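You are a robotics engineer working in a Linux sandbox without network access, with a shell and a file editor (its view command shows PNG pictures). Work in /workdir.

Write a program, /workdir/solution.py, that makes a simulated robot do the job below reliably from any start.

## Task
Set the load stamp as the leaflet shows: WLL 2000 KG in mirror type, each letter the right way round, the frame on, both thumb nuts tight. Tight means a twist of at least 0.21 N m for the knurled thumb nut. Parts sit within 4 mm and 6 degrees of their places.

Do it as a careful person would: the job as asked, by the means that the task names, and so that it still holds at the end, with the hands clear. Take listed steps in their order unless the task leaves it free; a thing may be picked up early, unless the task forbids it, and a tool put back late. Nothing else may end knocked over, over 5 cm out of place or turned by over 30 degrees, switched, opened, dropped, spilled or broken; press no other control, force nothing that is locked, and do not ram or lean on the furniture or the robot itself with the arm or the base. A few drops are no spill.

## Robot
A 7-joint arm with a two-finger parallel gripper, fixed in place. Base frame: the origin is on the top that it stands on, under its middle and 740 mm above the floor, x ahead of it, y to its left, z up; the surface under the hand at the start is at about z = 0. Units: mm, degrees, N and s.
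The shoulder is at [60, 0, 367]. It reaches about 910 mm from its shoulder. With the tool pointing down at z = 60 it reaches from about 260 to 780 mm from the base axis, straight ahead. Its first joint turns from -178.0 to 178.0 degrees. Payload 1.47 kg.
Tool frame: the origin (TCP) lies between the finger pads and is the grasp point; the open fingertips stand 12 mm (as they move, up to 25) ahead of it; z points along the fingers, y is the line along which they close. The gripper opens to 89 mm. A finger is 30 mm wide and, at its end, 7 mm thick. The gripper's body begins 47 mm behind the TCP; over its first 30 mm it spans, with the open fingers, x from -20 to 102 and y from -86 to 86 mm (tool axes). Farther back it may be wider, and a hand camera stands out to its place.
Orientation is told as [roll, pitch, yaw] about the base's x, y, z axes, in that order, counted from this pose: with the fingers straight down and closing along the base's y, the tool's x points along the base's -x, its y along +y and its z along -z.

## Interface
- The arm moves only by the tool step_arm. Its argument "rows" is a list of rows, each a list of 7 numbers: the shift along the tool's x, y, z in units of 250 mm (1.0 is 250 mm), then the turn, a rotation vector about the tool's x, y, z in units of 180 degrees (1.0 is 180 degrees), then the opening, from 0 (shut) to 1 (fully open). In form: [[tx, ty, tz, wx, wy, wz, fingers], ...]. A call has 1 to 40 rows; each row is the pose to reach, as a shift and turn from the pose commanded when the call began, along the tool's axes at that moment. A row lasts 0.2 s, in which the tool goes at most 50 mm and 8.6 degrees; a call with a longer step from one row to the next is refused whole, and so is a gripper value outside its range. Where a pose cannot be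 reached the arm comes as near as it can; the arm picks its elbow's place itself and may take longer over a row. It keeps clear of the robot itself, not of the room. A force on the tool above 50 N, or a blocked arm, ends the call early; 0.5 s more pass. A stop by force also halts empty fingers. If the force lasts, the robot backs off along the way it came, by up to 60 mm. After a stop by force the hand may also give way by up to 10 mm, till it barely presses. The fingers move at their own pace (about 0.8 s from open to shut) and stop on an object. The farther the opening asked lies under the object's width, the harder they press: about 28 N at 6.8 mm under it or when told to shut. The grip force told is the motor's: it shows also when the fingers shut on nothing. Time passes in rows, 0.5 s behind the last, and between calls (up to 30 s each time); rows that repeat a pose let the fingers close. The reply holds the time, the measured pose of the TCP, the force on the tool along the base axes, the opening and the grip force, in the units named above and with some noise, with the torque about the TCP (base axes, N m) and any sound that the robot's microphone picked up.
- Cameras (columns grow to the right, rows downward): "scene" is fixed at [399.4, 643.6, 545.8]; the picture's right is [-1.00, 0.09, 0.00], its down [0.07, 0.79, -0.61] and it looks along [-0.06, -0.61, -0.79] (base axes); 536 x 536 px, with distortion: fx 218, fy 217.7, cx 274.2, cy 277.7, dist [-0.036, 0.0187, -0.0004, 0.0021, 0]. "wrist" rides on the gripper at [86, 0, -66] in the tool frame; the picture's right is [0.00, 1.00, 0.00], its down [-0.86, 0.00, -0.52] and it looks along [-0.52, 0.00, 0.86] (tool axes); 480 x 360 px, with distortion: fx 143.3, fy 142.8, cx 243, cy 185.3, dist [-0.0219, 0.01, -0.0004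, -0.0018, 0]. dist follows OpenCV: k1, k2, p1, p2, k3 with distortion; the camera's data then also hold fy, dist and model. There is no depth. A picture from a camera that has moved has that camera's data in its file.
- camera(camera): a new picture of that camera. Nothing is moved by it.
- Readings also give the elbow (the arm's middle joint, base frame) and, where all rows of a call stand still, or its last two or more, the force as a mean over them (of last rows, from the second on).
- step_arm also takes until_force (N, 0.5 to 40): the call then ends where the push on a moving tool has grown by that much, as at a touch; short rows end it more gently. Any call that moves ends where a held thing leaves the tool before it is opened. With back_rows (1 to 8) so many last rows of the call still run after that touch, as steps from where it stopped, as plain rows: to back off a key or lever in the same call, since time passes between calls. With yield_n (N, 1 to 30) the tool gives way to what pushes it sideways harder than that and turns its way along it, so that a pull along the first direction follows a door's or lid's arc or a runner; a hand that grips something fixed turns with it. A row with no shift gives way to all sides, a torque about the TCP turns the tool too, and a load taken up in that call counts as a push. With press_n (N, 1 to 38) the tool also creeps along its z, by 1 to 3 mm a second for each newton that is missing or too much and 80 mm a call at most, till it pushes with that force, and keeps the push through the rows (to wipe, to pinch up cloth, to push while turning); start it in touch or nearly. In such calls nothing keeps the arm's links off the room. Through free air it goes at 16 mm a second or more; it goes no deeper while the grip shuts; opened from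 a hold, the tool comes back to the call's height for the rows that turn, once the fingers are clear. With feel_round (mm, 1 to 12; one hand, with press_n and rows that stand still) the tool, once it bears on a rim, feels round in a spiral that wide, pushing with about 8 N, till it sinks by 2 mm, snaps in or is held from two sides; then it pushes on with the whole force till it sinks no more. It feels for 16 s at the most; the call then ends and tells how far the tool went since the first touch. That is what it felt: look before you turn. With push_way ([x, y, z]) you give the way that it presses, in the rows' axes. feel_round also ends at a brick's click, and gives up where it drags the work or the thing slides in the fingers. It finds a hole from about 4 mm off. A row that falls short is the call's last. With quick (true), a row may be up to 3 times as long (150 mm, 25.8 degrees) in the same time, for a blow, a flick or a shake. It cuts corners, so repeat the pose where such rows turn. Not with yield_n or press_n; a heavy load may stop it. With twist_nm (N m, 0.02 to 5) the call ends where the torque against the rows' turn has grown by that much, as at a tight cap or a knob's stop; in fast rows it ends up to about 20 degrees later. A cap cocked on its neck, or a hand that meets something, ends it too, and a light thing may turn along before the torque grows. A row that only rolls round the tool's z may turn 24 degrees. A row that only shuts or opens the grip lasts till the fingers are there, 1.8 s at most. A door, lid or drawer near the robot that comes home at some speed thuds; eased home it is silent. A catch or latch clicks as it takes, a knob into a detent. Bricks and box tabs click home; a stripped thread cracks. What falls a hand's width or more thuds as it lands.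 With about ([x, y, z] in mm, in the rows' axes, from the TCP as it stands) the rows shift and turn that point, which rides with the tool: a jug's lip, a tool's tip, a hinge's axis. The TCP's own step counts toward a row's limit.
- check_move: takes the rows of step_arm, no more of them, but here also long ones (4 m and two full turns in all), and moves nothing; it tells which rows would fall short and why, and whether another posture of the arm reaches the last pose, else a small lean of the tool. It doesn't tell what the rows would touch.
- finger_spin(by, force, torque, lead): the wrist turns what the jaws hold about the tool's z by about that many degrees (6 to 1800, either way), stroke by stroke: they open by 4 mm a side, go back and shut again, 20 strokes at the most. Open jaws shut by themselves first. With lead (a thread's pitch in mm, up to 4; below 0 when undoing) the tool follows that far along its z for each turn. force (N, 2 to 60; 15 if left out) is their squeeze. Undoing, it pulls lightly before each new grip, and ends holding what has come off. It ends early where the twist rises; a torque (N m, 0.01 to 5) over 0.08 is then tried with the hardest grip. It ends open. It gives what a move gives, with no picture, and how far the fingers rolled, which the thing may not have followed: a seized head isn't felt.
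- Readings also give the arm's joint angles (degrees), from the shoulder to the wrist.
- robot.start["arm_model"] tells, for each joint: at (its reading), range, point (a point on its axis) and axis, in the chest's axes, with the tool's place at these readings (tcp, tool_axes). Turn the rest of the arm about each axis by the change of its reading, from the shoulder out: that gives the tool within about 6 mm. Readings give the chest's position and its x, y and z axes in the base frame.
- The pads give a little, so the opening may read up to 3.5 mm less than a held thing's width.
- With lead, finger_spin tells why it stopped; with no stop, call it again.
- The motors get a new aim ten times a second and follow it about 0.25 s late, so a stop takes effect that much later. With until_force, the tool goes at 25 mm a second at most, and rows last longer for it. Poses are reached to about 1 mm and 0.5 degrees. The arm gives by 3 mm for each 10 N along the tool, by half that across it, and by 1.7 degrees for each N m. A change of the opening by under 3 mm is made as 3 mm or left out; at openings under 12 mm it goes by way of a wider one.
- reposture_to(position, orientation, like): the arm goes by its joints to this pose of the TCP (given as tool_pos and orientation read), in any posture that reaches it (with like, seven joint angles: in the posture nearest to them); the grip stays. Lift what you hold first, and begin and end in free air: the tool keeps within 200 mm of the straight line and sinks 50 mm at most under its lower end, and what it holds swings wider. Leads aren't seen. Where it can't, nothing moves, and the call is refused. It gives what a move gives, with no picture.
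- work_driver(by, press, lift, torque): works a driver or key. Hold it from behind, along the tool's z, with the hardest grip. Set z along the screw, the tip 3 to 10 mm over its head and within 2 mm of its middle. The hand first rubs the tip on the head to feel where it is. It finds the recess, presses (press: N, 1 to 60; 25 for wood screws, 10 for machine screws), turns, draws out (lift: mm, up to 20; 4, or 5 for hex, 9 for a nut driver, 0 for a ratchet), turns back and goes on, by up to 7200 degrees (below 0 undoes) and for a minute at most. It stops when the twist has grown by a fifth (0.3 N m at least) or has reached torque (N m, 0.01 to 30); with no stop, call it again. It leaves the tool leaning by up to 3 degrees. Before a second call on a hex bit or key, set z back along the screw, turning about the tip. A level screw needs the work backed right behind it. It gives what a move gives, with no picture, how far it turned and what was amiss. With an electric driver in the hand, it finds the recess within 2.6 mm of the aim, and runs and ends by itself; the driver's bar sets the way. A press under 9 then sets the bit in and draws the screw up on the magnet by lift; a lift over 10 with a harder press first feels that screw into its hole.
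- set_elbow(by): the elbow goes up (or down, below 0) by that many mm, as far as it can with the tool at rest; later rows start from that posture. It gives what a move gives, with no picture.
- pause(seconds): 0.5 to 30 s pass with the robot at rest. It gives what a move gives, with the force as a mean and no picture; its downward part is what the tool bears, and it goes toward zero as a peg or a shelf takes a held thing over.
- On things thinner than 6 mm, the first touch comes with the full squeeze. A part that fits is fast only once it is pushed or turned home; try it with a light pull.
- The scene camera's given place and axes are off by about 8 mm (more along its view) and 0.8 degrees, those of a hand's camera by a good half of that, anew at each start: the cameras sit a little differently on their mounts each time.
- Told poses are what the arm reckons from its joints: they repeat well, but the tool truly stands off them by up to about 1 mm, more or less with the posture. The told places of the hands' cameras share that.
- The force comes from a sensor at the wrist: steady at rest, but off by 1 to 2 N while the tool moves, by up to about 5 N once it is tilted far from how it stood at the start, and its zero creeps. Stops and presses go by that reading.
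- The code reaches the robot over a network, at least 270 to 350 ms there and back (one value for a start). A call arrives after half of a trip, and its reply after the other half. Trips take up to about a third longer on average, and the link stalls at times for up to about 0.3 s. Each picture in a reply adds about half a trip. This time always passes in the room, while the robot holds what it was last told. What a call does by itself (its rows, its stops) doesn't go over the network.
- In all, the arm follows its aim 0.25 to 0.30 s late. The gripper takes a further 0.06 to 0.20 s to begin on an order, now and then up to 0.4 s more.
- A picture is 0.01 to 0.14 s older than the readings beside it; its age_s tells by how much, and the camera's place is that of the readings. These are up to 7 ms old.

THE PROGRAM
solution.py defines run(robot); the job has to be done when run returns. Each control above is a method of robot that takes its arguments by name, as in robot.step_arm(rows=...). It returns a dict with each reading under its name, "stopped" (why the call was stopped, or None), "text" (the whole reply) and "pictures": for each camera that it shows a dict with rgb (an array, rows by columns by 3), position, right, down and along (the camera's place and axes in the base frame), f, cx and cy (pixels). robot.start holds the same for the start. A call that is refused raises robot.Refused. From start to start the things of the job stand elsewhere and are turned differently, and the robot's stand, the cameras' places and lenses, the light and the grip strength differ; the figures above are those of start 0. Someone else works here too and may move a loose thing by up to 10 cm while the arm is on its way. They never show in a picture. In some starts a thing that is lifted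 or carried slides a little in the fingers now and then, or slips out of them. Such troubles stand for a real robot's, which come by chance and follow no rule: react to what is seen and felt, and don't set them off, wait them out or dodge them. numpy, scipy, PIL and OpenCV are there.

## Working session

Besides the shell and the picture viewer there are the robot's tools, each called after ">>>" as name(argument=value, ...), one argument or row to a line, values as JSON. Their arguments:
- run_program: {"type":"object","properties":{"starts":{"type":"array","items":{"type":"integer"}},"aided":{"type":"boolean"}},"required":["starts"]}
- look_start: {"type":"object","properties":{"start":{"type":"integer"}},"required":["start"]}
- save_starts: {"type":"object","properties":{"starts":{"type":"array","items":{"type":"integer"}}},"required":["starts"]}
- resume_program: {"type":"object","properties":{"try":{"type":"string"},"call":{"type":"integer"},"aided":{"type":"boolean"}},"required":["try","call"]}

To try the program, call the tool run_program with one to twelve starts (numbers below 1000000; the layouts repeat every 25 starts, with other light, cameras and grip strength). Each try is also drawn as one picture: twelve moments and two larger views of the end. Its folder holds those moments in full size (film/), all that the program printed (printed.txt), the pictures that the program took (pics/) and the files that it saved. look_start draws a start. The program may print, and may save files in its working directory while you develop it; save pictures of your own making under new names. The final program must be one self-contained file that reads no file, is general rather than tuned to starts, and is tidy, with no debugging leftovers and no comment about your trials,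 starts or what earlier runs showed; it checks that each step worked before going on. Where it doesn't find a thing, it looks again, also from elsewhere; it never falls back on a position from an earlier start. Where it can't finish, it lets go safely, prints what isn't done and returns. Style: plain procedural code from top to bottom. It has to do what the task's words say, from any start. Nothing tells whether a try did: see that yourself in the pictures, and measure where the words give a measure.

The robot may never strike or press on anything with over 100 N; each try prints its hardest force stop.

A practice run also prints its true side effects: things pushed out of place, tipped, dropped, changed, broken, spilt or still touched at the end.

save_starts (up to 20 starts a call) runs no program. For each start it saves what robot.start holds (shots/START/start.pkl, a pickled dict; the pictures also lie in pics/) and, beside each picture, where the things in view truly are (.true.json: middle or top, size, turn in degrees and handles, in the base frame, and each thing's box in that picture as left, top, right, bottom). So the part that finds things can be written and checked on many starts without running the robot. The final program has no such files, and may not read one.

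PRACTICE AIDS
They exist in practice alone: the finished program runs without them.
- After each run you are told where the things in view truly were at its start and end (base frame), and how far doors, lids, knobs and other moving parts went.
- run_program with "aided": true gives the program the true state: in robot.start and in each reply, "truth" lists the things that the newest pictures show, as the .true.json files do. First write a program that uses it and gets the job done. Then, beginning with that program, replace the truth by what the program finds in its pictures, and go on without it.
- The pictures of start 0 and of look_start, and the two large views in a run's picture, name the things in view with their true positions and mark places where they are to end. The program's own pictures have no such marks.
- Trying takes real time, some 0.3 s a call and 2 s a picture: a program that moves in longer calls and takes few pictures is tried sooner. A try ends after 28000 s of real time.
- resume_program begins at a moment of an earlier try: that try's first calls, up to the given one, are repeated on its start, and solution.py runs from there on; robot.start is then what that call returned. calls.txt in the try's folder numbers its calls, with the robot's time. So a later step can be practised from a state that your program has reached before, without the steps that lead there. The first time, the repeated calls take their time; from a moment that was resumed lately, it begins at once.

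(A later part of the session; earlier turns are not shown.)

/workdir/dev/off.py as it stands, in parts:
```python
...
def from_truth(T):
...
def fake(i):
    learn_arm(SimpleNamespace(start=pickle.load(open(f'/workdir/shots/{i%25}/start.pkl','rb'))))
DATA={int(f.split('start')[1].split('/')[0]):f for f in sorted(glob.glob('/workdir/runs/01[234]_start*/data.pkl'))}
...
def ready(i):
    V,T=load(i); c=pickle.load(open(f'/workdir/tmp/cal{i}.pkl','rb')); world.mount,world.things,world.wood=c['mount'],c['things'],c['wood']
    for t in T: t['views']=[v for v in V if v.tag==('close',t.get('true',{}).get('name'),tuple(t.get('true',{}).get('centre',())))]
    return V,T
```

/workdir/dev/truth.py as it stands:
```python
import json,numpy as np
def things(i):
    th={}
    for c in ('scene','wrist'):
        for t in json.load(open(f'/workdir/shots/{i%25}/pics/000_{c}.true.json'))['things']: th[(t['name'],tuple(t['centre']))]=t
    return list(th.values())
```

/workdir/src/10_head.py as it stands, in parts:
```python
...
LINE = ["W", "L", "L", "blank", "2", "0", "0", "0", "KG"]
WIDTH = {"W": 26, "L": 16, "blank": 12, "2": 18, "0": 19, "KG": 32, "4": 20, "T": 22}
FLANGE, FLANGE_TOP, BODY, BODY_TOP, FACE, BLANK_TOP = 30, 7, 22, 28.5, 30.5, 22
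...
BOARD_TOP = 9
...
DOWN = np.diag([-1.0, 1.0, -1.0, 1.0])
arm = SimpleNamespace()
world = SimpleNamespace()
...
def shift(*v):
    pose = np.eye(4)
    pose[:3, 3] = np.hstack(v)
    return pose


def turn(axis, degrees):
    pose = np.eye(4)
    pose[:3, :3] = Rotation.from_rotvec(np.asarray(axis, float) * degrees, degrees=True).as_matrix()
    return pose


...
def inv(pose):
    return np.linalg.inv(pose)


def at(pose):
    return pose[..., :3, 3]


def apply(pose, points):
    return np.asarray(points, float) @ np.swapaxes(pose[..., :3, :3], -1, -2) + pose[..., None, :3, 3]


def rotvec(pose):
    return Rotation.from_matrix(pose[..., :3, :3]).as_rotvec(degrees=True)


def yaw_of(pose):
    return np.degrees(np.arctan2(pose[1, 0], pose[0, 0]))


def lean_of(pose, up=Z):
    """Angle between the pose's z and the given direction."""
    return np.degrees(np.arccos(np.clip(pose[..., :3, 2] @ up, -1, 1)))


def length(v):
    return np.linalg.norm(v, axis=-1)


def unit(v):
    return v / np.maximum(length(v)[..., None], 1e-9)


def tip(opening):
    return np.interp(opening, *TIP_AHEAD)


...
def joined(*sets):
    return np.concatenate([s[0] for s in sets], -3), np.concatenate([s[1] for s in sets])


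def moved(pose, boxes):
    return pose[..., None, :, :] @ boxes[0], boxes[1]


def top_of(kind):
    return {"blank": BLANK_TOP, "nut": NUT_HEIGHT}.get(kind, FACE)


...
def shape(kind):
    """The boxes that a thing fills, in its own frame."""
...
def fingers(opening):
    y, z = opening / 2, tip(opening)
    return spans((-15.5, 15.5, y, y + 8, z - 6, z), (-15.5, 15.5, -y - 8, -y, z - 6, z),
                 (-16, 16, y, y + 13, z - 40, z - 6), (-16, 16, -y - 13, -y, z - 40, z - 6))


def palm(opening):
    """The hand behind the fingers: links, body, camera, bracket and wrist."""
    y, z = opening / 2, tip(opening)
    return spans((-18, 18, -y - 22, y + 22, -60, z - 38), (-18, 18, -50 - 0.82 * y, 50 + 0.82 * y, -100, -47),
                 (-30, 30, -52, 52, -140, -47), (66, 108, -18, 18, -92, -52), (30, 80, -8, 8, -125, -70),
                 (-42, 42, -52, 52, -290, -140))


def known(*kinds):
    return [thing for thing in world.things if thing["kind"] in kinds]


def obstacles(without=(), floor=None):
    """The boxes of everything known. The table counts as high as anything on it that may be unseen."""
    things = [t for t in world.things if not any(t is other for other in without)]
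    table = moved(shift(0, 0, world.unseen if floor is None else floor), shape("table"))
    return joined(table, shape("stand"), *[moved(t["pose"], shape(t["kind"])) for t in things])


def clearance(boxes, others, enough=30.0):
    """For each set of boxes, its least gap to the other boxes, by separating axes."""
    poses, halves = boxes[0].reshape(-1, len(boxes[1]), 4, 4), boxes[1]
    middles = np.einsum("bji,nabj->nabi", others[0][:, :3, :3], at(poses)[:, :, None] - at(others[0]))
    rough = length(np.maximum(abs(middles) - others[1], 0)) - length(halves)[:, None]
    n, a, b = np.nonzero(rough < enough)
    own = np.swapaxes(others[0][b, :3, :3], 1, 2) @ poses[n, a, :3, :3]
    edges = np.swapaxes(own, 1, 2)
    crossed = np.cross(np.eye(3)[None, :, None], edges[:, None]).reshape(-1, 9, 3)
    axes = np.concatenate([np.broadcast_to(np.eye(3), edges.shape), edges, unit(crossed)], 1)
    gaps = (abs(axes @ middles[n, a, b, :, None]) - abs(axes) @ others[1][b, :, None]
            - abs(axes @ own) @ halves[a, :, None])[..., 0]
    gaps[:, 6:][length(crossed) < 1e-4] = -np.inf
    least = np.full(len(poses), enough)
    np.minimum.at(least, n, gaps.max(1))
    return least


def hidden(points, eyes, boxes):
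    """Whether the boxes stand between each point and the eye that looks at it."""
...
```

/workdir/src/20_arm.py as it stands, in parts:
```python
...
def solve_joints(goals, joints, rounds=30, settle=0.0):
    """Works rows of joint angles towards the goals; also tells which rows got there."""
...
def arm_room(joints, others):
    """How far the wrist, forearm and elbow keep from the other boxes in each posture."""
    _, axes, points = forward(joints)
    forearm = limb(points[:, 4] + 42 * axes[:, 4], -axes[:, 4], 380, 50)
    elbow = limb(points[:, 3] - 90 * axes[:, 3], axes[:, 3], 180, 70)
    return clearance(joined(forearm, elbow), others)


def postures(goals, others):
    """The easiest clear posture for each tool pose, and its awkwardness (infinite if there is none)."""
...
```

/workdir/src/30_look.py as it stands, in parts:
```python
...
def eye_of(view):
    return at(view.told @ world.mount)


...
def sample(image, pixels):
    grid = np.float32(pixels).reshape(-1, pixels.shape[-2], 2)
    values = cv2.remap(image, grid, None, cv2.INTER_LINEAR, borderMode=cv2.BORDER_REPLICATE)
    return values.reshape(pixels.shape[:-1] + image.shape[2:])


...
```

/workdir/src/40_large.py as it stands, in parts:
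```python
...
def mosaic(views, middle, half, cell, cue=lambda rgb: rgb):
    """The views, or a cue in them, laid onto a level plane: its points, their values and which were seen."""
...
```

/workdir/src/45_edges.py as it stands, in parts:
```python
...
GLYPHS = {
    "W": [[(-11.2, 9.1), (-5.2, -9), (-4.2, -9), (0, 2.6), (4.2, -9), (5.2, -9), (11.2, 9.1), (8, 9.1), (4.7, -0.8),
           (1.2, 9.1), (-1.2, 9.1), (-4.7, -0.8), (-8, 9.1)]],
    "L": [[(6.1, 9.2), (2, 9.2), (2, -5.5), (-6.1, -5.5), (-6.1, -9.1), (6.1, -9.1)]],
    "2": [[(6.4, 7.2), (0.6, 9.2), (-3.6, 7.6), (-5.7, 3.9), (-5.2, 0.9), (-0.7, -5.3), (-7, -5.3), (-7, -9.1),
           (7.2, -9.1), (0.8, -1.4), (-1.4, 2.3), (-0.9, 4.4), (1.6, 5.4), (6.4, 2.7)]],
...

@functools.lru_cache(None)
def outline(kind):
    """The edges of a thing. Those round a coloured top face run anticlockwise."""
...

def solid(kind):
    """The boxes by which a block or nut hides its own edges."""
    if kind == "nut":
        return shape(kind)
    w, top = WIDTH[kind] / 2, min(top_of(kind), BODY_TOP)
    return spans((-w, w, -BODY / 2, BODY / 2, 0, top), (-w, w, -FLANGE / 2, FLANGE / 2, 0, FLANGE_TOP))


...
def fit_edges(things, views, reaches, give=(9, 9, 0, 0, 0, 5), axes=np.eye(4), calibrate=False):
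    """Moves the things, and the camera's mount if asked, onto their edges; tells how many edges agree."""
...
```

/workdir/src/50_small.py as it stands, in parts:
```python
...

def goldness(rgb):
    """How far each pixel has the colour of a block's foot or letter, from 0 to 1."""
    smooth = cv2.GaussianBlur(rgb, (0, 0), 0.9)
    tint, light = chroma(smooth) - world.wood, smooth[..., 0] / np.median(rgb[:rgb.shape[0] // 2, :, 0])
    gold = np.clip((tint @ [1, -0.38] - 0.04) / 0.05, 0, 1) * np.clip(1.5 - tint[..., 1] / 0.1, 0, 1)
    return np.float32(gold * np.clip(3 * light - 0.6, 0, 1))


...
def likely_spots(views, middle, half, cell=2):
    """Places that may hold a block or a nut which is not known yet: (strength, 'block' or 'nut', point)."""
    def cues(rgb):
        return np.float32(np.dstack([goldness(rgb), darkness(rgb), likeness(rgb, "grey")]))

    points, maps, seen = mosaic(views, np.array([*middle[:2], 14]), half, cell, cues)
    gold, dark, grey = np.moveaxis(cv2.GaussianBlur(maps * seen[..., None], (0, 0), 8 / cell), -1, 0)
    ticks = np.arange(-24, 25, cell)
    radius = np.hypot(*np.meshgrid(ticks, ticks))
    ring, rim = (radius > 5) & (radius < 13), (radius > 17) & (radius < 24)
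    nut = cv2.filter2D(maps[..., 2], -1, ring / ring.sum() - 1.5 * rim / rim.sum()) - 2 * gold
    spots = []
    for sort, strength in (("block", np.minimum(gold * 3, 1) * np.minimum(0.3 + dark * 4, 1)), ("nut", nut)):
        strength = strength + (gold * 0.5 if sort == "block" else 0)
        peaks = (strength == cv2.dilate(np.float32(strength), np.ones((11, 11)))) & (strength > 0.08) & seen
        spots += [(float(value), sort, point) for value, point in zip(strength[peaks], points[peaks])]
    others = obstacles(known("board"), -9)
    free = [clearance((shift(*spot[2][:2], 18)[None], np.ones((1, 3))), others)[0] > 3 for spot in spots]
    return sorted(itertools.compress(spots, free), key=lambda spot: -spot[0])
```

```bash
cd /workdir && python3 - <<'EOF'
s=open('/workdir/src/50_small.py').read()
a=s.index('    spots = []\n'); 
s=s[:a]+'''    block = np.minimum(gold * 4, 1) * np.minimum(0.3 + dark * 4, 1) + gold / 2
    others, spots = obstacles(known("board"), -9), []
    for sort, strength, mass in (("block", block, gold * (dark + gold)), ("nut", 2 * nut - 1, nut.clip(0.5) - 0.5)):
        peaks = (strength == cv2.dilate(np.float32(strength), np.ones((11, 11)))) & (strength > 0.1) & seen
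        for value, point in zip(strength[peaks], points[peaks]):
            for _ in range(3):
                near = length(points - point) < 22
                point = np.average(points[near], 0, mass[near] + 1e-9)
            if clearance((shift(point[:2], 10)[None], np.ones((1, 3))), others)[0] > 1:
                spots.append((float(value), sort, point))
    return sorted(spots, key=lambda spot: -spot[0])


@functools.lru_cache(None)
def gold_faces(kind):
    """Points on a block's foot and letter, and their normals times the area that each stands for."""
    half, points, normals = np.array([WIDTH[kind], FLANGE, FLANGE_TOP]) / 2, [], []
    for axis, sign in itertools.product(range(3), (-1, 1)):
        counts = np.where(np.arange(3) == axis, 1, np.round(half / 2.2)).astype(int)
        ticks = [[sign] if k == axis else (np.arange(n) + 0.5) / n * 2 - 1 for k, n in enumerate(counts)]
        face = [half * p + half * Z for p in itertools.product(*ticks)]
        points += face
        normals += [np.eye(3)[axis] * sign * 4 * half.prod() / half[axis] / len(face)] * len(face)
    for x, y in itertools.product(np.arange(-15, 15.1, 2.0), np.arange(-8, 8.1, 2.0)):
        if sum(cv2.pointPolygonTest(np.float32(ring), (x, y), False) > 0 for ring in GLYPHS.get(kind, [])) % 2:
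            points.append((x, y, FACE))
            normals.append(4 * Z)
    return np.array(points), np.array(normals)


def clue_maps(view, middle):
    """The view laid flat round a point, as a stack of maps: edges in eight directions, then gold."""
    _, maps, seen = mosaic([view], middle, PATCH, PATCH_CELL, lambda rgb: np.dstack([rgb, goldness(rgb)]))
    logs = np.log(cv2.GaussianBlur(maps[..., :3], (0, 0), 1.1) + 10)
    along_y, along_x = np.gradient(logs - 0.6 * logs.mean(2, keepdims=True), PATCH_CELL, axis=(0, 1))
    slopes = np.array([length(along_y * np.cos(a) - along_x * np.sin(a)) for a in np.arange(8) * np.pi / 8])
    slopes = slopes / (slopes.max(0) + 0.025)
    stack = np.concatenate([slopes - np.roll(slopes, 4, 0) - 0.2, 0.45 * (maps[None, ..., 3] - 0.3)])
    return np.float32(stack * cv2.erode(np.uint8(seen), np.ones((7, 7)))), eye_of(view), middle


def agreement(kind, poses, clues, shifts=np.zeros((1, 2))):
    """How well a block agrees with the views at each of the poses, moved by each of the level shifts."""
    (edges, ways), (faces, normals) = outline(kind), gold_faces(kind)
    model, total = np.vstack([edges, faces]), np.zeros((len(poses), len(shifts)))
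    points = apply(poses, model)
    for stack, eye, middle in clues:
        own_eyes, size = apply(inv(poses), [eye]), stack.shape[1]
        scale = (eye[2] - middle[2]) / (eye[2] - points[..., 2:])
        flats = eye[:2] + (points[..., :2] - eye[:2]) * scale
        ends = apply(poses, edges + ways)
        runs = eye[:2] + (ends[..., :2] - eye[:2]) * (eye[2] - middle[2]) / (eye[2] - ends[..., 2:]) - flats[:, :len(edges)]
        layers = np.round(np.arctan2(runs[..., 1], runs[..., 0]) / np.pi * 8) % 8
        layers = np.hstack([layers, np.full((len(poses), len(faces)), 8)])
        weights = np.hstack([length(runs), (unit(own_eyes - faces) * normals).sum(2)])
        which, k = np.nonzero((weights > 0.3) & ~hidden(np.broadcast_to(model, points.shape), own_eyes, solid(kind)))
        cells = np.clip((flats[which, k] - middle[:2] + PATCH) / PATCH_CELL, 0, size - 1) + layers[which, k, None] * [0, size]
        pixels = np.float32(cells[:, None]) + np.float32(scale[which, k, None] / PATCH_CELL) * np.float32(shifts)
        values = sample(stack.reshape(-1, size), pixels)
        total += np.float32((which == np.arange(len(poses))[:, None]) * weights[which, k]) @ values
    return total / len(clues)


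def ground_at(point):
    inside = [abs(apply(inv(board["pose"]), [point])[0, :2]) < (85, 120) for board in known("board")]
    return BOARD_TOP if np.all(inside, axis=-1).any() else 0


def corners(kind):
    poses, halves = solid(kind)
    return (at(poses)[:, None] + halves[:, None] * list(itertools.product((-1, 1), repeat=3))).reshape(-1, 3)


def rested(kind, attitude, point, ground):
    """A block in this attitude with its middle over the point and its lowest corner on the ground."""
    middle = apply(attitude, [(0, 0, top_of(kind) / 2)])[0]
    return shift(point[:2] - middle[:2], ground - apply(attitude, corners(kind))[:, 2].min()) @ attitude


def attitudes(kind, point):
    """The ways in which a block can rest near the point: (leans, turn before yaw, turn after yaw, ground)."""
    on_face = turn(X, 90 + np.degrees(np.arctan2((FLANGE - BODY) / 2, min(top_of(kind), BODY_TOP) - FLANGE_TOP)))
    grounds = {ground_at(point + 14 * way) for way in (X, -X, Y, -Y)}
    found = [(False, lie, np.eye(4), ground) for lie in (np.eye(4), turn(Y, 90), on_face, turn(X, 180)) for ground in grounds]
    for board in known("board"):
        offset = apply(inv(board["pose"]), [point])[0, :2]
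        beyond = abs(offset) - (85, 120)
        for k in np.flatnonzero((abs(beyond) < 30) & (beyond[::-1] < 20)):
            found.append((True, np.eye(4), turn(np.cross(Z, board["pose"][:3, k] * np.sign(offset[k])), 21), 0))
    return found


def read_block(views, point, kinds=tuple(WIDTH)):
    """The block that the views show near the point, with its kind, its pose and how well it agrees."""
    clues, guesses, blocks = [clue_maps(view, point) for view in views], [], []
    ticks = np.arange(-14, 15, 2)
    shifts = np.array([s for s in itertools.product(ticks, ticks) if length(s) < 15.5])
    for kind in kinds:
        for leans, lie, lean, ground in attitudes(kind, point):
            poses = np.array([rested(kind, lean @ turn(Z, yaw) @ lie, point, ground) for yaw in range(0, 360, 10)])
            scores = agreement(kind, poses, clues, shifts)
            best, moved_by = np.unravel_index(scores.argmax(), scores.shape)
            guesses.append((scores.max(), kind, shift(shifts[moved_by], 0) @ poses[best], leans))
    guesses.sort(key=lambda guess: -guess[0])
    for (_, kind, pose, leans), half_turn in itertools.product(guesses[:8], (0, 180)):
        blocks.append(refined({"kind": kind, "pose": pose @ turn(Z, half_turn), "leans": leans}, views, clues))
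    best = max(blocks, key=lambda block: block["score"])
    blocks.append(refined(dict(best, leans=True), views, clues))
    world.rivals = blocks
    return max(blocks, key=lambda block: block["score"])


def refined(block, views, clues):
    fit_edges([block], views, (3, 1.5), (5, 5, 3, 6, 6, 8) if block["leans"] else (5, 5, 0, 0, 0, 8))
    block["score"] = agreement(block["kind"], block["pose"][None], clues)[0, 0] * (0.93 if block["leans"] else 1)
    return block

'''
s=s.replace('''def goldness''','''PATCH, PATCH_CELL = 75, 0.75


def goldness''')
open('/workdir/src/50_small.py','w').write(s)
s=open('/workdir/src/45_edges.py').read()
s=s.replace("def solid(kind):","@functools.lru_cache(None)\ndef solid(kind):")
open('/workdir/src/45_edges.py','w').write(s)
EOF
cat > tmp/m10.py <<'EOF'
exec(open('dev/off.py').read())
R=[]
for i in [int(a) for a in sys.argv[2:]]:
    V,T=ready(i); H=world.things[0]['pose']
    S=likely_spots([v for v in V if v.tag in('ras','cal','mid')],at(H),560)
    for t in T:
        if t['kind'] in WIDTH and t['views']:
            c=np.array(t['true']['centre']); s=min([s for s in S if s[1]=='block'],key=lambda s:length(s[2][:2]-c[:2])); t0=time.time()
            b=read_block(t['views'],s[2]); mid=apply(b['pose'],[[0,0,top_of(b['kind'])/2]])[0]
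            dy=(yaw_of(b['pose'])-t['true']['yaw']+180)%360-180
            if t['kind'] in('0','blank'): dy=(dy+90)%180-90
            riv=max([r['score'] for r in world.rivals if r['kind']!=b['kind'] or (b['kind'] not in('0','blank') and abs(rotvec(inv(r['pose'])@b['pose'])).max()>25)]+[0])
            bad=b['kind']!=t['kind'] or length(mid-c)>2 or abs(lean_of(b['pose'])-t['tilt'])>3 or (t['tilt']<40 and abs(dy)>3)
            R.append((i,t['kind'],t['tilt'],b['score'],riv,bad,length(s[2][:2]-c[:2]),time.time()-t0,b))
            if bad or t['tilt'] or riv>0.85*b['score']: print('BAD' if bad else '   ',i,t['kind'],t['tilt'],len(t['views']),'spot',round(length(s[2][:2]-c[:2])),'->',b['kind'],b['leans'],round(lean_of(b['pose'])),(mid-c).round(1),round(dy),'score',round(b['score']),round(riv),flush=True)
pickle.dump(R,open(f'tmp/R{sys.argv[1]}.pkl','wb'))
print(len(R),'bad',sum(r[5] for r in R),'time',np.mean([r[7] for r in R]),'spot',np.percentile([r[6] for r in R],[50,100]),{k:np.percentile([r[3] for r in R if r[1]==k and not r[2]],[0,50]).round().tolist() for k in WIDTH if any(r[1]==k and not r[2] for r in R)})
EOF
export OMP_NUM_THREADS=1 OPENBLAS_NUM_THREADS=1
python3 tmp/m10.py a 16 102 105 106 > tmp/oa.txt 2>&1 & python3 tmp/m10.py b 121 104 107 109 > tmp/ob.txt 2>&1; wait; cat tmp/oa.txt tmp/ob.txt
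```

```text
    16 L 90 3 spot 11 -> L False 90 [-0.3 -0.   0. ] 152 score 164 158
    102 L 21 3 spot 2 -> L True 21 [-0.6  0.1 -0.5] 0 score 132 96
    102 2 22 3 spot 1 -> 2 True 21 [-0.7  0.4  0.8] 0 score 192 144
    105 0 101 3 spot 10 -> 0 False 101 [0.2 0.2 0.2] 2 score 162 156
    106 blank 90 3 spot 6 -> blank False 90 [ 0.5 -1.   0. ] -29 score 126 93
    106 0 90 3 spot 11 -> 0 False 90 [ 0.8  0.7 -0.5] -71 score 156 151
44 bad 0 time 2.389709700237621 spot [ 2.57 10.92] {'W': [183.0, 232.0], 'L': [136.0, 169.0], 'blank': [91.0, 100.0], '2': [161.0, 172.0], '0': [168.0, 209.0], 'KG': [324.0, 335.0], '4': [194.0, 197.0], 'T': [206.0, 219.0]}
    121 L 90 3 spot 11 -> L False 90 [-0.6 -0.5  0. ] -9 score 131 130
BAD 121 0 101 3 spot 11 -> 4 False 101 [ 1.  -1.2  0.2] -1 score 149 149
    121 KG 101 3 spot 9 -> KG False 101 [ 0.5 -0.9  0.2] 0 score 198 194
BAD 104 L 90 1 spot 14 -> blank False 90 [-3.2  2.8 -2. ] -27 score 129 124
    107 0 17 3 spot 1 -> 0 True 17 [0.5 0.6 0.2] 1 score 175 132
BAD 107 0 0 1 spot 2 -> 0 False 0 [ 0.9 -0.6  0.2] -4 score 139 92
    109 2 22 3 spot 1 -> 2 True 20 [-1.   0.1 -1.1] 1 score 145 112
BAD 109 0 90 1 spot 12 -> 2 False 90 [-1.9 -0.1 -1. ] -29 score 166 166
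44 bad 4 time 2.2852263667366723 spot [ 2.37 13.94] {'W': [231.0, 248.0], 'L': [141.0, 163.0], 'blank': [65.0, 88.0], '2': [154.0, 156.0], '0': [139.0, 203.0], 'KG': [284.0, 307.0], '4': [148.0, 201.0], 'T': [193.0, 208.0]}
```

```bash
cd /workdir
export OMP_NUM_THREADS=1 OPENBLAS_NUM_THREADS=1
python3 tmp/m10.py a 110 111 113 115 117 > tmp/oa.txt 2>&1 & python3 tmp/m10.py b 120 122 123 124 > tmp/ob.txt 2>&1; wait; cat tmp/oa.txt tmp/ob.txt
```

```text
    110 KG 23 3 spot 3 -> KG True 23 [-1.1 -0.8 -0.5] 0 score 257 100
BAD 111 blank 0 3 spot 13 -> blank True 1 [ 1.8 -1.1  0.7] 0 score 67 10
    111 0 90 3 spot 10 -> 0 False 90 [-0.9 -0.7 -0.5] -29 score 150 144
BAD 113 L 0 3 spot 3 -> L True 1 [-1.6  0.3 -2.1] 2 score 110 49
    113 L 22 3 spot 2 -> L True 24 [ 0.1  0.1 -0.4] 0 score 131 83
BAD 113 4 0 3 spot 4 -> 4 True 1 [-0.4  0.4 -2. ] 1 score 147 112
    115 W 101 3 spot 11 -> W False 101 [1.  0.4 0.2] -2 score 193 190
    117 blank 90 3 spot 6 -> blank False 90 [-0.5 -0.9  0. ] -30 score 134 109
    117 KG 90 1 spot 7 -> KG False 90 [ 1. -1.  0.] 151 score 242 239
55 bad 3 time 2.4636479334397747 spot [ 2.51 13.13] {'W': [205.0, 221.0], 'L': [110.0, 150.0], 'blank': [67.0, 81.0], '2': [143.0, 172.0], '0': [170.0, 204.0], 'KG': [276.0, 282.0], '4': [147.0, 202.0], 'T': [176.0, 224.0]}
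    120 blank 90 1 spot 7 -> blank False 90 [-0.9  1.1  0. ] -88 score 160 136
BAD 120 2 90 3 spot 9 -> L False 90 [-0.7  0.5 -1. ] -16 score 147 145
    122 0 90 3 spot 11 -> 0 False 90 [ 0.3 -0.5 -0.5] -29 score 167 159
    123 blank 23 3 spot 5 -> blank True 24 [-1.  -0.5  0.1] 0 score 76 0
    124 L 22 3 spot 2 -> L True 22 [ 0.1 -0.2 -0.1] -1 score 142 84
    124 L 90 3 spot 8 -> L False 90 [0.1 0.8 0. ] 175 score 150 141
44 bad 1 time 2.6324834769422356 spot [ 2.31 12.23] {'W': [202.0, 228.0], 'L': [137.0, 160.0], 'blank': [53.0, 72.0], '2': [124.0, 172.0], '0': [167.0, 195.0], 'KG': [298.0, 328.0], '4': [172.0, 185.0], 'T': [170.0, 207.0]}
```

```bash
cd /workdir && cat > src/60_plan.py <<'EOF'

# ---------------------------------------------------------------- planning grasps

def way_in(goal):
    """The poses by which the open hand comes to a grasp: above it, behind it, at it."""
    behind = goal @ shift(0, 0, -30)
    return np.array([shift(0, 0, 45) @ behind, behind, goal])


def hand_room(goals, width, opening, others):
    """How far the hand keeps from the other boxes on its way to each grasp, while it shuts and as it lifts."""
    wide, shut = joined(fingers(opening), palm(opening)), joined(fingers(width), palm(width))
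    stages = [*[(pose, wide) for pose in way_in(goals)], (goals @ shift(0, 0, -14), wide), (goals, shut),
              (shift(0, 0, 25) @ goals, shut), (shift(0, 0, 60) @ goals, shut)]
    room = np.full(len(goals), 12.0)
    for poses, boxes in stages:
        left = room > 0
        room[left] = np.minimum(room[left], clearance(moved(poses[left], boxes), others, 12.0))
    return room


def reach_for(goals, others):
    """For each grasp, the arm's posture there and its awkwardness (infinite if the way in is out of reach)."""
    joints, costs = postures(goals, others)
    for poses in (*way_in(goals)[:2], shift(0, 0, 60) @ goals) if len(goals) else ():
        near, good = solve_joints(poses, joints, 12)
        swing = abs(near - joints).max(1)
        costs = costs + np.where(good & (arm_room(near, others) > 8), (swing / 50) ** 2, np.inf)
    return joints, costs


def best_grasps(thing, holds, width, costs, groups):
    """The best clear grasp of each group of holds, as dicts, the best first."""
    others, goals = obstacles([thing], 0), thing["pose"] @ holds
    openings = np.array([width + 15, width + 9])
    rooms = np.array([hand_room(goals, width, opening, others) for opening in openings])
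    totals = costs + np.where(rooms > 1.5, 2 / rooms.clip(1.5, 6), np.inf) + [[0], [0.25]]
    costs, openings = totals.min(0), openings[totals.argmin(0)]
    order = np.argsort(costs)[:np.isfinite(costs).sum()]
    order = order[np.unique(groups[order], return_index=True)[1]]
    joints, awkward = reach_for(goals[order], others)
    grasps = [{"hold": holds[k], "width": width, "opening": openings[k], "joints": posture, "cost": costs[k] + extra}
              for k, posture, extra in zip(order, joints, awkward) if extra < np.inf]
    return sorted(grasps, key=lambda grasp: grasp["cost"])


def setting_grasp(block, place):
    """A grasp from which a standing block can be set: across its body, the fingers clear of the one before it."""
    if lean_of(block["pose"]) > 4:
        return None
    options = list(itertools.product((0, 180), (2.5, 4), (11, 14)))
    holds = np.array([shift(WIDTH[block["kind"]] / 2 - 15 - short, 0, low + tip(BODY)) @ turn(Z, flip) @ DOWN
                      for flip, short, low in options])
    costs = reach_for(place @ holds, obstacles([block], 0))[1] + [short / 5 + low / 10 for _, short, low in options]
    return next(iter(best_grasps(block, holds, BODY, costs, np.array(options)[:, 0])), None)


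@functools.lru_cache(None)
def any_holds(kind, axis):
    """All holds that close along one axis of a block: the holds, their width, their weakness and their groups."""
    w, top, closing = WIDTH[kind] / 2, top_of(kind), np.eye(3)[axis]
    low, high = np.array([[(0, -11, 0), (0, 11, top - 1)], [(-w, 0, FLANGE_TOP), (w, 0, top - 1)],
                          [(2 - w, -9, top / 2), (w - 2, 9, top / 2)]][axis], float)
    width, middle = (2 * w, BODY, top)[axis], (low + high) / 2
    face = np.array(list(itertools.product(*[np.arange(a, b + 0.1, 2) for a, b in zip(low, high)])))
    along_y = (turn(Z, 90), np.eye(4), turn(X, 90))[axis]
    turns = np.array([shift(middle) @ turn(closing, angle) @ along_y @ turn(Z, flip)
                      for angle in range(0, 360, 10) for flip in (0, 180)])
    slides = np.array([shift(side, 0, deep - tip(width)) for side in range(-16, 17, 4) for deep in (-1, 2, 5, 8, 11)])
    holds, groups = (turns[:, None] @ slides).reshape(-1, 4, 4), np.repeat(np.arange(len(turns)), len(slides))
    x, _, z = np.moveaxis(apply(inv(holds), face), -1, 0)
    area = 4.0 * ((abs(x) < 14) & (z < tip(width) - 1) & (z > tip(width) - 34)).sum(1)
    good = area >= 60
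    if axis == 1:
        good &= clearance(moved(holds, fingers(width)), tuple(part[1:] for part in shape(kind))) > 2.5
    return holds[good], width, 130 / area[good] + 0.5 * (axis == 2), groups[good]


def free_spots(block):
    """Bare places on the table within easy reach, the roomiest first and well apart."""
    points, bare = world.table
    far = length(points[:, :2] - arm.points[0, :2])
    points, far = points[bare & (abs(far - 470) < 150)], far[bare & (abs(far - 470) < 150)]
    posts = np.array([shift(point[:2], 20) for point in points])[:, None], np.array([[1, 1, 19]])
    room = clearance(posts, obstacles([block], -500), 110.0)
    merit = room - abs(far - 480) / 5 - length(points - at(known("holder")[0]["pose"])) / 15
    spots = []
    for k in np.argsort(-merit):
        if room[k] > 35 and len(spots) < 5 and all(length(points[k] - spot) > 90 for spot in spots):
            spots.append(points[k])
    return spots


def place_for(thing, grasp, lie, spots):
    """Where the thing can be put down in this attitude from this grasp: (cost, pose, posture), or None."""
    others, hold = obstacles([thing], 0), grasp["hold"]
    places, costs = [], []
    for (rank, spot), yaw in itertools.product(enumerate(spots), range(0, 360, 30)):
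        places.append(rested(thing["kind"], turn(Z, yaw) @ lie, spot, 0))
        costs.append(0.15 * rank + 2 * (places[-1][:2, 2] @ unit(spot[:2] - arm.points[0, :2])) + 2 * length(lie[:2, 2]))
    places, costs = np.reshape(places, (-1, 4, 4)), np.array(costs)
    clear = np.flatnonzero(hand_room(places @ hold, grasp["width"], grasp["width"] + 12, others) > 1.5)
    joints, awkward = reach_for(places[clear] @ hold, others)
    costs = costs[clear] + awkward + abs(joints[:, 6] - grasp["joints"][6]) / 300
    return (costs.min(), places[clear][costs.argmin()], joints[costs.argmin()]) if np.isfinite(costs).any() else None


def plan_shift(block):
    """A grasp and a place that bring a block nearer to standing free: (grasp, pose, posture), or None."""
    kind, grasps, spots = block["kind"], [], free_spots(block)
    for axis in range(3):
        if abs(block["pose"][2, axis]) < 0.5:
            holds, width, weakness, groups = any_holds(kind, axis)
            down = lean_of(block["pose"] @ holds, -Z) < 76
            grasps += best_grasps(block, holds[down], width, weakness[down], groups[down])
    side, face = lies(kind)[1:3]
    for group in ([np.eye(4)], [lie @ turn(Z, flip) for lie in (side, face) for flip in (0, 180)]):
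        options = [(grasp, lie, lean_of(rested(kind, lie, Z, 0) @ grasp["hold"], -Z)) for grasp in grasps for lie in group
                   if abs((lie @ grasp["hold"])[2, 1]) < 0.3]
        options = [(grasp["cost"] + (lean / 50) ** 2, grasp, lie) for grasp, lie, lean in options if lean < 76]
        plans = []
        for cost, grasp, lie in sorted(options, key=lambda option: option[0]):
            place = place_for(block, grasp, lie, spots)
            plans += [(cost + place[0], grasp, *place[1:])] if place else []
            if len(plans) == 3:
                break
        if plans:
            return min(plans, key=lambda plan: plan[0])[1:]
    return None

EOF
python3 - <<'EOF'
s=open('/workdir/src/50_small.py').read()
a=s.index('def attitudes'); b=s.index('    for board in known("board"):\n        offset')
s=s[:a]+'''def lies(kind):
    """The attitudes in which a block rests on a level top: on its foot, its side, its front and its head."""
    slant = np.degrees(np.arctan2((FLANGE - BODY) / 2, min(top_of(kind), BODY_TOP) - FLANGE_TOP))
    return [np.eye(4), turn(Y, 90), turn(X, 90 + slant), turn(X, 180)]


def attitudes(kind, point):
    """The ways in which a block can rest near the point: (leans, turn before yaw, turn after yaw, ground)."""
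    grounds = {ground_at(point + 14 * way) for way in (X, -X, Y, -Y)}
    found = [(False, lie, np.eye(4), ground) for lie in lies(kind) for ground in grounds]
'''+s[b:]
s=s.replace('''    blocks.append(refined(dict(best, leans=True), views, clues))
    world.rivals = blocks
    return max(blocks, key=lambda block: block["score"])
''','''    blocks.append(refined(dict(best, leans=True), views, clues))
    level = [block for block in blocks if not block["leans"]]
    tilted = [block for block in blocks if min(abs(lean_of(block["pose"]) - lean_of(lie)) for lie in lies(block["kind"])) > 6]
    world.rivals = blocks
    return max(level + tilted or blocks, key=lambda block: block["score"])
''')
open('/workdir/src/50_small.py','w').write(s)
s=open('/workdir/src/10_head.py').read()
s=s.replace('''    n, a, b = np.nonzero(rough < enough)
''','''    n, a, b = np.nonzero(rough < enough)
    if not len(n):
        return np.full(len(poses), enough)
''')
open('/workdir/src/10_head.py','w').write(s)
EOF
cat > tmp/p1.py <<'EOF'
exec(open('dev/off.py').read())
world.unseen=42
def slot(H,n): return H@shift(89-sum(WIDTH[k] for k in LINE[:n])-WIDTH[LINE[n]]/2,0,15)
for i in [int(a) for a in sys.argv[1:]]:
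    if i in DATA:
        V,T=ready(i); W=world.things; B=[]
        for t in T:
            if t['kind'] in WIDTH or t['kind']=='nut':
                if t['tilt']:
                    b=read_block(t['views'],np.array([*t['true']['centre'][:2],14]),[t['kind']]); t['pose']=b['pose']
                W.append(t)
    else:
        fake(i); world.things=W=from_truth(true_things(i))
        for t in known('frame'):
            if not known('rest'): W.append(dict(kind='rest',pose=shift(0,0,-21)@t['pose']))
    world.unseen=42
    H=known('holder')[0]['pose']; P=apply(H,[(u,v,0) for u in range(-500,501,20) for v in range(-380,200,20)]); world.table=P,np.ones(len(P),bool)
    done=[]
    for n,k in enumerate(LINE):
        c=[t for t in known(k) if not any(t is d for d in done)]
        if not c: continue
        b=c[0]; done.append(b); msg=''; t0=time.time()
        for step in range(4):
            g=setting_grasp(b,slot(H,n))
            if g: break
            p=plan_shift(b); r=length(at(b['pose'])[:2]-[60,0])
            if not p: msg+=f' STUCK r{r:.0f} lean{lean_of(b["pose"]):.0f}'; break
            G=b['pose']@p[0]['hold']; ax=int(abs(p[0]['hold'][:3,1]).argmax())
            msg+=f' [r{r:.0f} lean{lean_of(b["pose"]):.0f} ax{"xyz"[ax]} tilt{lean_of(G,-Z)*np.sign(G[2,0]):.0f} c{p[0]["cost"]:.1f} -> lean{lean_of(p[1]):.0f} tilt{lean_of(p[1]@p[0]["hold"],-Z)*np.sign((p[1]@p[0]["hold"])[2,0]):.0f} at{apply(inv(H),[at(p[1])])[0,:2].round()}]'
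            b['pose']=p[1]
        if msg or (g and g['cost']>5): print(i,k,msg,g and round(g['cost'],1),f'{time.time()-t0:.0f}s',flush=True)
        b['pose']=slot(H,n)
EOF
export OMP_NUM_THREADS=1 OPENBLAS_NUM_THREADS=1
timeout 560 python3 tmp/p1.py 16 102 105 106 121 104 107 109 0 1 3 8 > tmp/oa.txt 2>&1 & timeout 560 python3 tmp/p1.py 110 111 113 115 117 120 122 123 124 12 14 19 > tmp/ob.txt 2>&1; wait; cat tmp/oa.txt tmp/ob.txt
```

```text
16 L  [r241 lean90 axy tilt-20 c2.6 -> lean90 tilt-20 at[ 257. -255.]] [r508 lean90 axy tilt50 c1.9 -> lean0 tilt-40 at[ 260. -240.]] 2.5 2s
16 2  [r751 lean0 axx tilt20 c1.1 -> lean0 tilt20 at[ 260. -240.]] 2.3 2s
16 0  [r667 lean0 axx tilt0 c1.0 -> lean0 tilt0 at[ 260. -240.]] 2.2 1s
102 L  [r684 lean21 axx tilt-1 c1.2 -> lean0 tilt20 at[-160. -300.]] 2.5 2s
102 2  [r603 lean21 axy tilt-21 c0.9 -> lean0 tilt-0 at[-160. -300.]] 2.3 2s
102 0  [r222 lean0 axx tilt-20 c1.1 -> lean0 tilt-20 at[-160. -300.]] 2.4 2s
105 W  6.8 0s
105 L  [r429 lean0 axx tilt0 c1.0 -> lean0 tilt0 at[-220. -320.]] 5.2 1s
105 L  [r185 lean0 axx tilt-30 c1.2 -> lean0 tilt-30 at[-220. -320.]] 4.5 1s
105 2  [r656 lean0 axx tilt0 c0.7 -> lean0 tilt0 at[-220. -320.]] 2.4 2s
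105 0  8.3 0s
105 0  [r601 lean101 axx tilt-1 c0.8 -> lean101 tilt-1 at[-234. -316.]] [r492 lean101 axx tilt-9 c0.7 -> lean101 tilt-9 at[-235. -324.]] [r494 lean101 axx tilt-9 c0.7 -> lean101 tilt-9 at[-235. -324.]] [r494 lean101 axx tilt-9 c0.7 -> lean101 tilt-9 at[-235. -324.]] None 8s
105 0  [r163 lean0 axx tilt-30 c1.1 -> lean0 tilt-30 at[-220. -320.]] 2.4 1s
105 KG  8.2 0s
106 L  8.2 0s
106 blank  [r660 lean90 axy tilt70 c4.6 -> lean0 tilt-20 at[-120. -320.]] 2.5 1s
106 2  [r793 lean0 axx tilt30 c1.0 -> lean0 tilt30 at[-120. -320.]] 2.3 2s
106 0  [r353 lean90 axz tilt0 c2.9 -> lean90 tilt0 at[-135. -321.]] [r500 lean90 axy tilt-20 c5.3 -> lean0 tilt70 at[-120. -320.]] 2.4 2s
106 0  [r742 lean0 axx tilt20 c1.2 -> lean0 tilt20 at[-120. -320.]] 2.4 2s
121 W  [r196 lean0 axx tilt-30 c1.0 -> lean0 tilt-30 at[-100. -320.]] 2.8 2s
121 L  [r243 lean90 axy tilt70 c2.6 -> lean0 tilt-20 at[-100. -320.]] 2.6 1s
121 0  7.0 0s
121 0  [r562 lean101 axx tilt11 c1.0 -> lean101 tilt11 at[-113. -328.]] [r490 lean101 axx tilt1 c0.9 -> lean101 tilt1 at[-113. -328.]] [r490 lean101 axx tilt1 c0.9 -> lean101 tilt1 at[-113. -328.]] [r490 lean101 axx tilt1 c0.9 -> lean101 tilt1 at[-113. -328.]] None 8s
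121 KG  [r328 lean101 axx tilt-1 c0.9 -> lean101 tilt-1 at[-115. -321.]] [r490 lean101 axx tilt-1 c1.3 -> lean101 tilt-1 at[-115. -321.]] [r490 lean101 axx tilt-1 c1.3 -> lean101 tilt-1 at[-115. -321.]] [r490 lean101 axx tilt-1 c1.3 -> lean101 tilt-1 at[-115. -321.]] None 8s
104 L  STUCK r789 lean90 None 1s
104 0  [r746 lean0 axy tilt20 c1.0 -> lean0 tilt20 at[-120. -340.]] 2.7 2s
107 W  6.5 0s
107 L  [r804 lean0 axx tilt40 c1.9 -> lean0 tilt40 at[ 180. -200.]] 2.3 2s
107 2  [r556 lean0 axx tilt-0 c0.9 -> lean0 tilt-0 at[ 180. -200.]] 2.2 1s
107 0  [r339 lean17 axy tilt-24 c0.9 -> lean0 tilt-10 at[ 180. -200.]] 2.2 2s
107 0  [r814 lean0 axx tilt40 c1.6 -> lean0 tilt40 at[ 180. -200.]] 2.3 2s
107 0  STUCK r120 lean0 None 0s
109 W  [r209 lean0 axy tilt-20 c1.0 -> lean0 tilt-20 at[-140. -300.]] 2.4 2s
109 2  [r721 lean20 axy tilt31 c1.2 -> lean0 tilt40 at[-140. -300.]] 2.6 2s
109 0  [r790 lean90 axy tilt40 c1.9 -> lean90 tilt40 at[-150. -311.]] [r486 lean90 axy tilt60 c1.9 -> lean0 tilt-30 at[-140. -300.]] 2.6 2s
109 0  7.2 0s
0 W  8.3 0s
0 2  [r245 lean0 axy tilt-30 c1.5 -> lean0 tilt-30 at[-200. -300.]] 2.6 1s
0 0  [r247 lean0 axy tilt-20 c1.0 -> lean0 tilt-20 at[-200. -300.]] 2.5 2s
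0 KG  [r204 lean0 axy tilt-40 c1.3 -> lean0 tilt-40 at[-200. -300.]] 2.5 2s
1 L  [r490 lean0 axx tilt-0 c0.8 -> lean0 tilt-0 at[500. 180.]] 2.6 1s
1 0  [r125 lean0 axx tilt-40 c1.0 -> lean0 tilt-40 at[-200. -340.]] 2.7 1s
3 L  [r803 lean0 axy tilt40 c1.5 -> lean0 tilt40 at[-180. -120.]] 2.7 2s
3 0  [r174 lean0 axx tilt-30 c1.1 -> lean0 tilt-30 at[-180. -120.]] 2.3 1s
3 0  [r759 lean0 axy tilt20 c0.9 -> lean0 tilt20 at[-180. -120.]] 2.6 2s
8 blank  [r771 lean0 axx tilt20 c1.4 -> lean0 tilt20 at[-200. -140.]] 2.4 1s
8 0  7.7 0s
110 W  [r174 lean0 axx tilt-30 c1.5 -> lean0 tilt-30 at[-180. -280.]] 2.6 2s
110 blank  [r321 lean0 axx tilt0 c1.2 -> lean0 tilt0 at[-180. -280.]] 2.4 1s
110 0  5.7 0s
110 0  [r710 lean0 axy tilt10 c0.8 -> lean0 tilt10 at[-180. -280.]] 2.2 2s
110 0  [r232 lean0 axx tilt-20 c0.9 -> lean0 tilt-20 at[-180. -280.]] 2.3 2s
110 KG  [r296 lean23 axx tilt-33 c0.8 -> lean0 tilt-10 at[-180. -280.]] 2.3 2s
111 W  6.6 0s
111 blank  [r747 lean0 axy tilt20 c1.5 -> lean0 tilt20 at[-200. -240.]] 2.3 2s
111 2  [r729 lean0 axx tilt20 c0.9 -> lean0 tilt20 at[-200. -240.]] 2.4 2s
111 0  [r189 lean90 axy tilt70 c2.9 -> lean0 tilt-20 at[-200. -240.]] 2.6 1s
111 0  7.2 0s
113 W  [r192 lean0 axx tilt-30 c1.0 -> lean0 tilt-30 at[ -80. -360.]] [r480 lean0 axx tilt-20 c0.8 -> lean0 tilt-20 at[ -80. -360.]] [r480 lean0 axx tilt-20 c0.8 -> lean0 tilt-20 at[ -80. -360.]] [r480 lean0 axx tilt-20 c0.8 -> lean0 tilt-20 at[ -80. -360.]] None 7s
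113 L  [r725 lean0 axy tilt10 c0.9 -> lean0 tilt10 at[ -80. -360.]] [r480 lean0 axx tilt-20 c0.8 -> lean0 tilt-20 at[ -80. -360.]] [r480 lean0 axx tilt-20 c0.8 -> lean0 tilt-20 at[ -80. -360.]] [r480 lean0 axx tilt-20 c0.8 -> lean0 tilt-20 at[ -80. -360.]] None 8s
113 L  [r323 lean23 axx tilt4 c1.1 -> lean0 tilt-20 at[ -80. -360.]] [r480 lean0 axx tilt-20 c0.8 -> lean0 tilt-20 at[ -80. -360.]] [r480 lean0 axx tilt-20 c0.8 -> lean0 tilt-20 at[ -80. -360.]] [r480 lean0 axx tilt-20 c0.8 -> lean0 tilt-20 at[ -80. -360.]] None 8s
113 2  [r823 lean0 axx tilt40 c1.8 -> lean0 tilt40 at[-180. -340.]] 2.8 2s
113 0  [r497 lean0 axx tilt-0 c0.7 -> lean0 tilt-0 at[-200. -180.]] 2.4 2s
113 0  [r207 lean0 axx tilt-20 c1.2 -> lean0 tilt-20 at[-200. -180.]] 2.3 2s
115 W  [r232 lean101 axz tilt-23 c2.2 -> lean101 tilt-23 at[-275. -356.]] [r482 lean101 axx tilt-9 c0.7 -> lean101 tilt-9 at[-274. -364.]] [r484 lean101 axx tilt-9 c0.7 -> lean101 tilt-9 at[-274. -364.]] [r484 lean101 axx tilt-9 c0.7 -> lean101 tilt-9 at[-274. -364.]] None 8s
115 L  5.9 0s
117 W  [r717 lean0 axx tilt10 c0.7 -> lean0 tilt10 at[-460. -240.]] 2.3 2s
117 blank  [r392 lean90 axy tilt0 c2.7 -> lean90 tilt0 at[-256. -270.]] [r501 lean90 axy tilt70 c7.9 -> lean0 tilt-20 at[-260. -260.]] 2.3 2s
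117 2  6.2 0s
117 KG  STUCK r803 lean90 None 1s
120 blank  [r786 lean90 axy tilt30 c4.1 -> lean90 tilt30 at[-150. -355.]] [r492 lean90 axz tilt0 c2.3 -> lean90 tilt0 at[-151. -361.]] [r494 lean90 axy tilt0 c2.3 -> lean90 tilt0 at[-151. -361.]] [r494 lean90 axy tilt0 c2.3 -> lean90 tilt0 at[-151. -361.]] None 4s
120 2  [r678 lean90 axy tilt-20 c2.7 -> lean0 tilt70 at[-140. -360.]] 2.4 1s
120 0  5.7 0s
120 0  [r161 lean0 axy tilt-30 c1.4 -> lean0 tilt-30 at[-140. -360.]] 2.6 2s
122 0  [r584 lean90 axy tilt60 c1.8 -> lean0 tilt-30 at[-240. -380.]] 2.5 1s
122 0  [r225 lean0 axx tilt-20 c1.0 -> lean0 tilt-20 at[-240. -380.]] 2.4 2s
123 W  [r758 lean0 axy tilt20 c1.2 -> lean0 tilt20 at[ 140. -340.]] 2.5 2s
123 L  [r468 lean0 axx tilt-0 c0.9 -> lean0 tilt-0 at[ 140. -340.]] 2.3 1s
123 blank  [r333 lean23 axx tilt-3 c1.3 -> lean0 tilt20 at[ 140. -340.]] 2.4 1s
123 2  [r174 lean0 axy tilt-30 c2.2 -> lean0 tilt-30 at[ 140. -340.]] 2.2 1s
124 L  [r653 lean21 axx tilt13 c0.7 -> lean0 tilt-10 at[   0. -360.]] 2.3 2s
124 L  STUCK r378 lean90 None 1s
124 blank  [r747 lean0 axx tilt20 c1.5 -> lean0 tilt20 at[   0. -360.]] 2.3 1s
124 0  [r211 lean0 axx tilt-30 c1.1 -> lean0 tilt-30 at[   0. -360.]] 2.3 2s
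12 W  5.6 0s
12 L  [r178 lean0 axx tilt-30 c1.5 -> lean0 tilt-30 at[-140. -340.]] 2.5 1s
14 L  [r238 lean0 axx tilt-20 c0.9 -> lean0 tilt-20 at[  80. -360.]] 2.4 2s
14 0  [r393 lean0 axy tilt-20 c1.0 -> lean0 tilt-20 at[  80. -360.]] 2.3 1s
14 0  [r825 lean0 axx tilt40 c2.0 -> lean0 tilt40 at[  80. -360.]] 2.5 2s
19 L  [r817 lean0 axx tilt40 c1.6 -> lean0 tilt40 at[-100. -320.]] 2.5 2s
19 L  [r170 lean0 axy tilt-30 c1.2 -> lean0 tilt-30 at[-100. -320.]] 2.6 1s
19 blank  [r607 lean0 axx tilt0 c1.0 -> lean0 tilt0 at[-100. -320.]] 2.3 1s
19 0  [r148 lean0 axy tilt-40 c1.0 -> lean0 tilt-40 at[-100. -320.]] 2.6 1s
19 KG  5.2 0s
```

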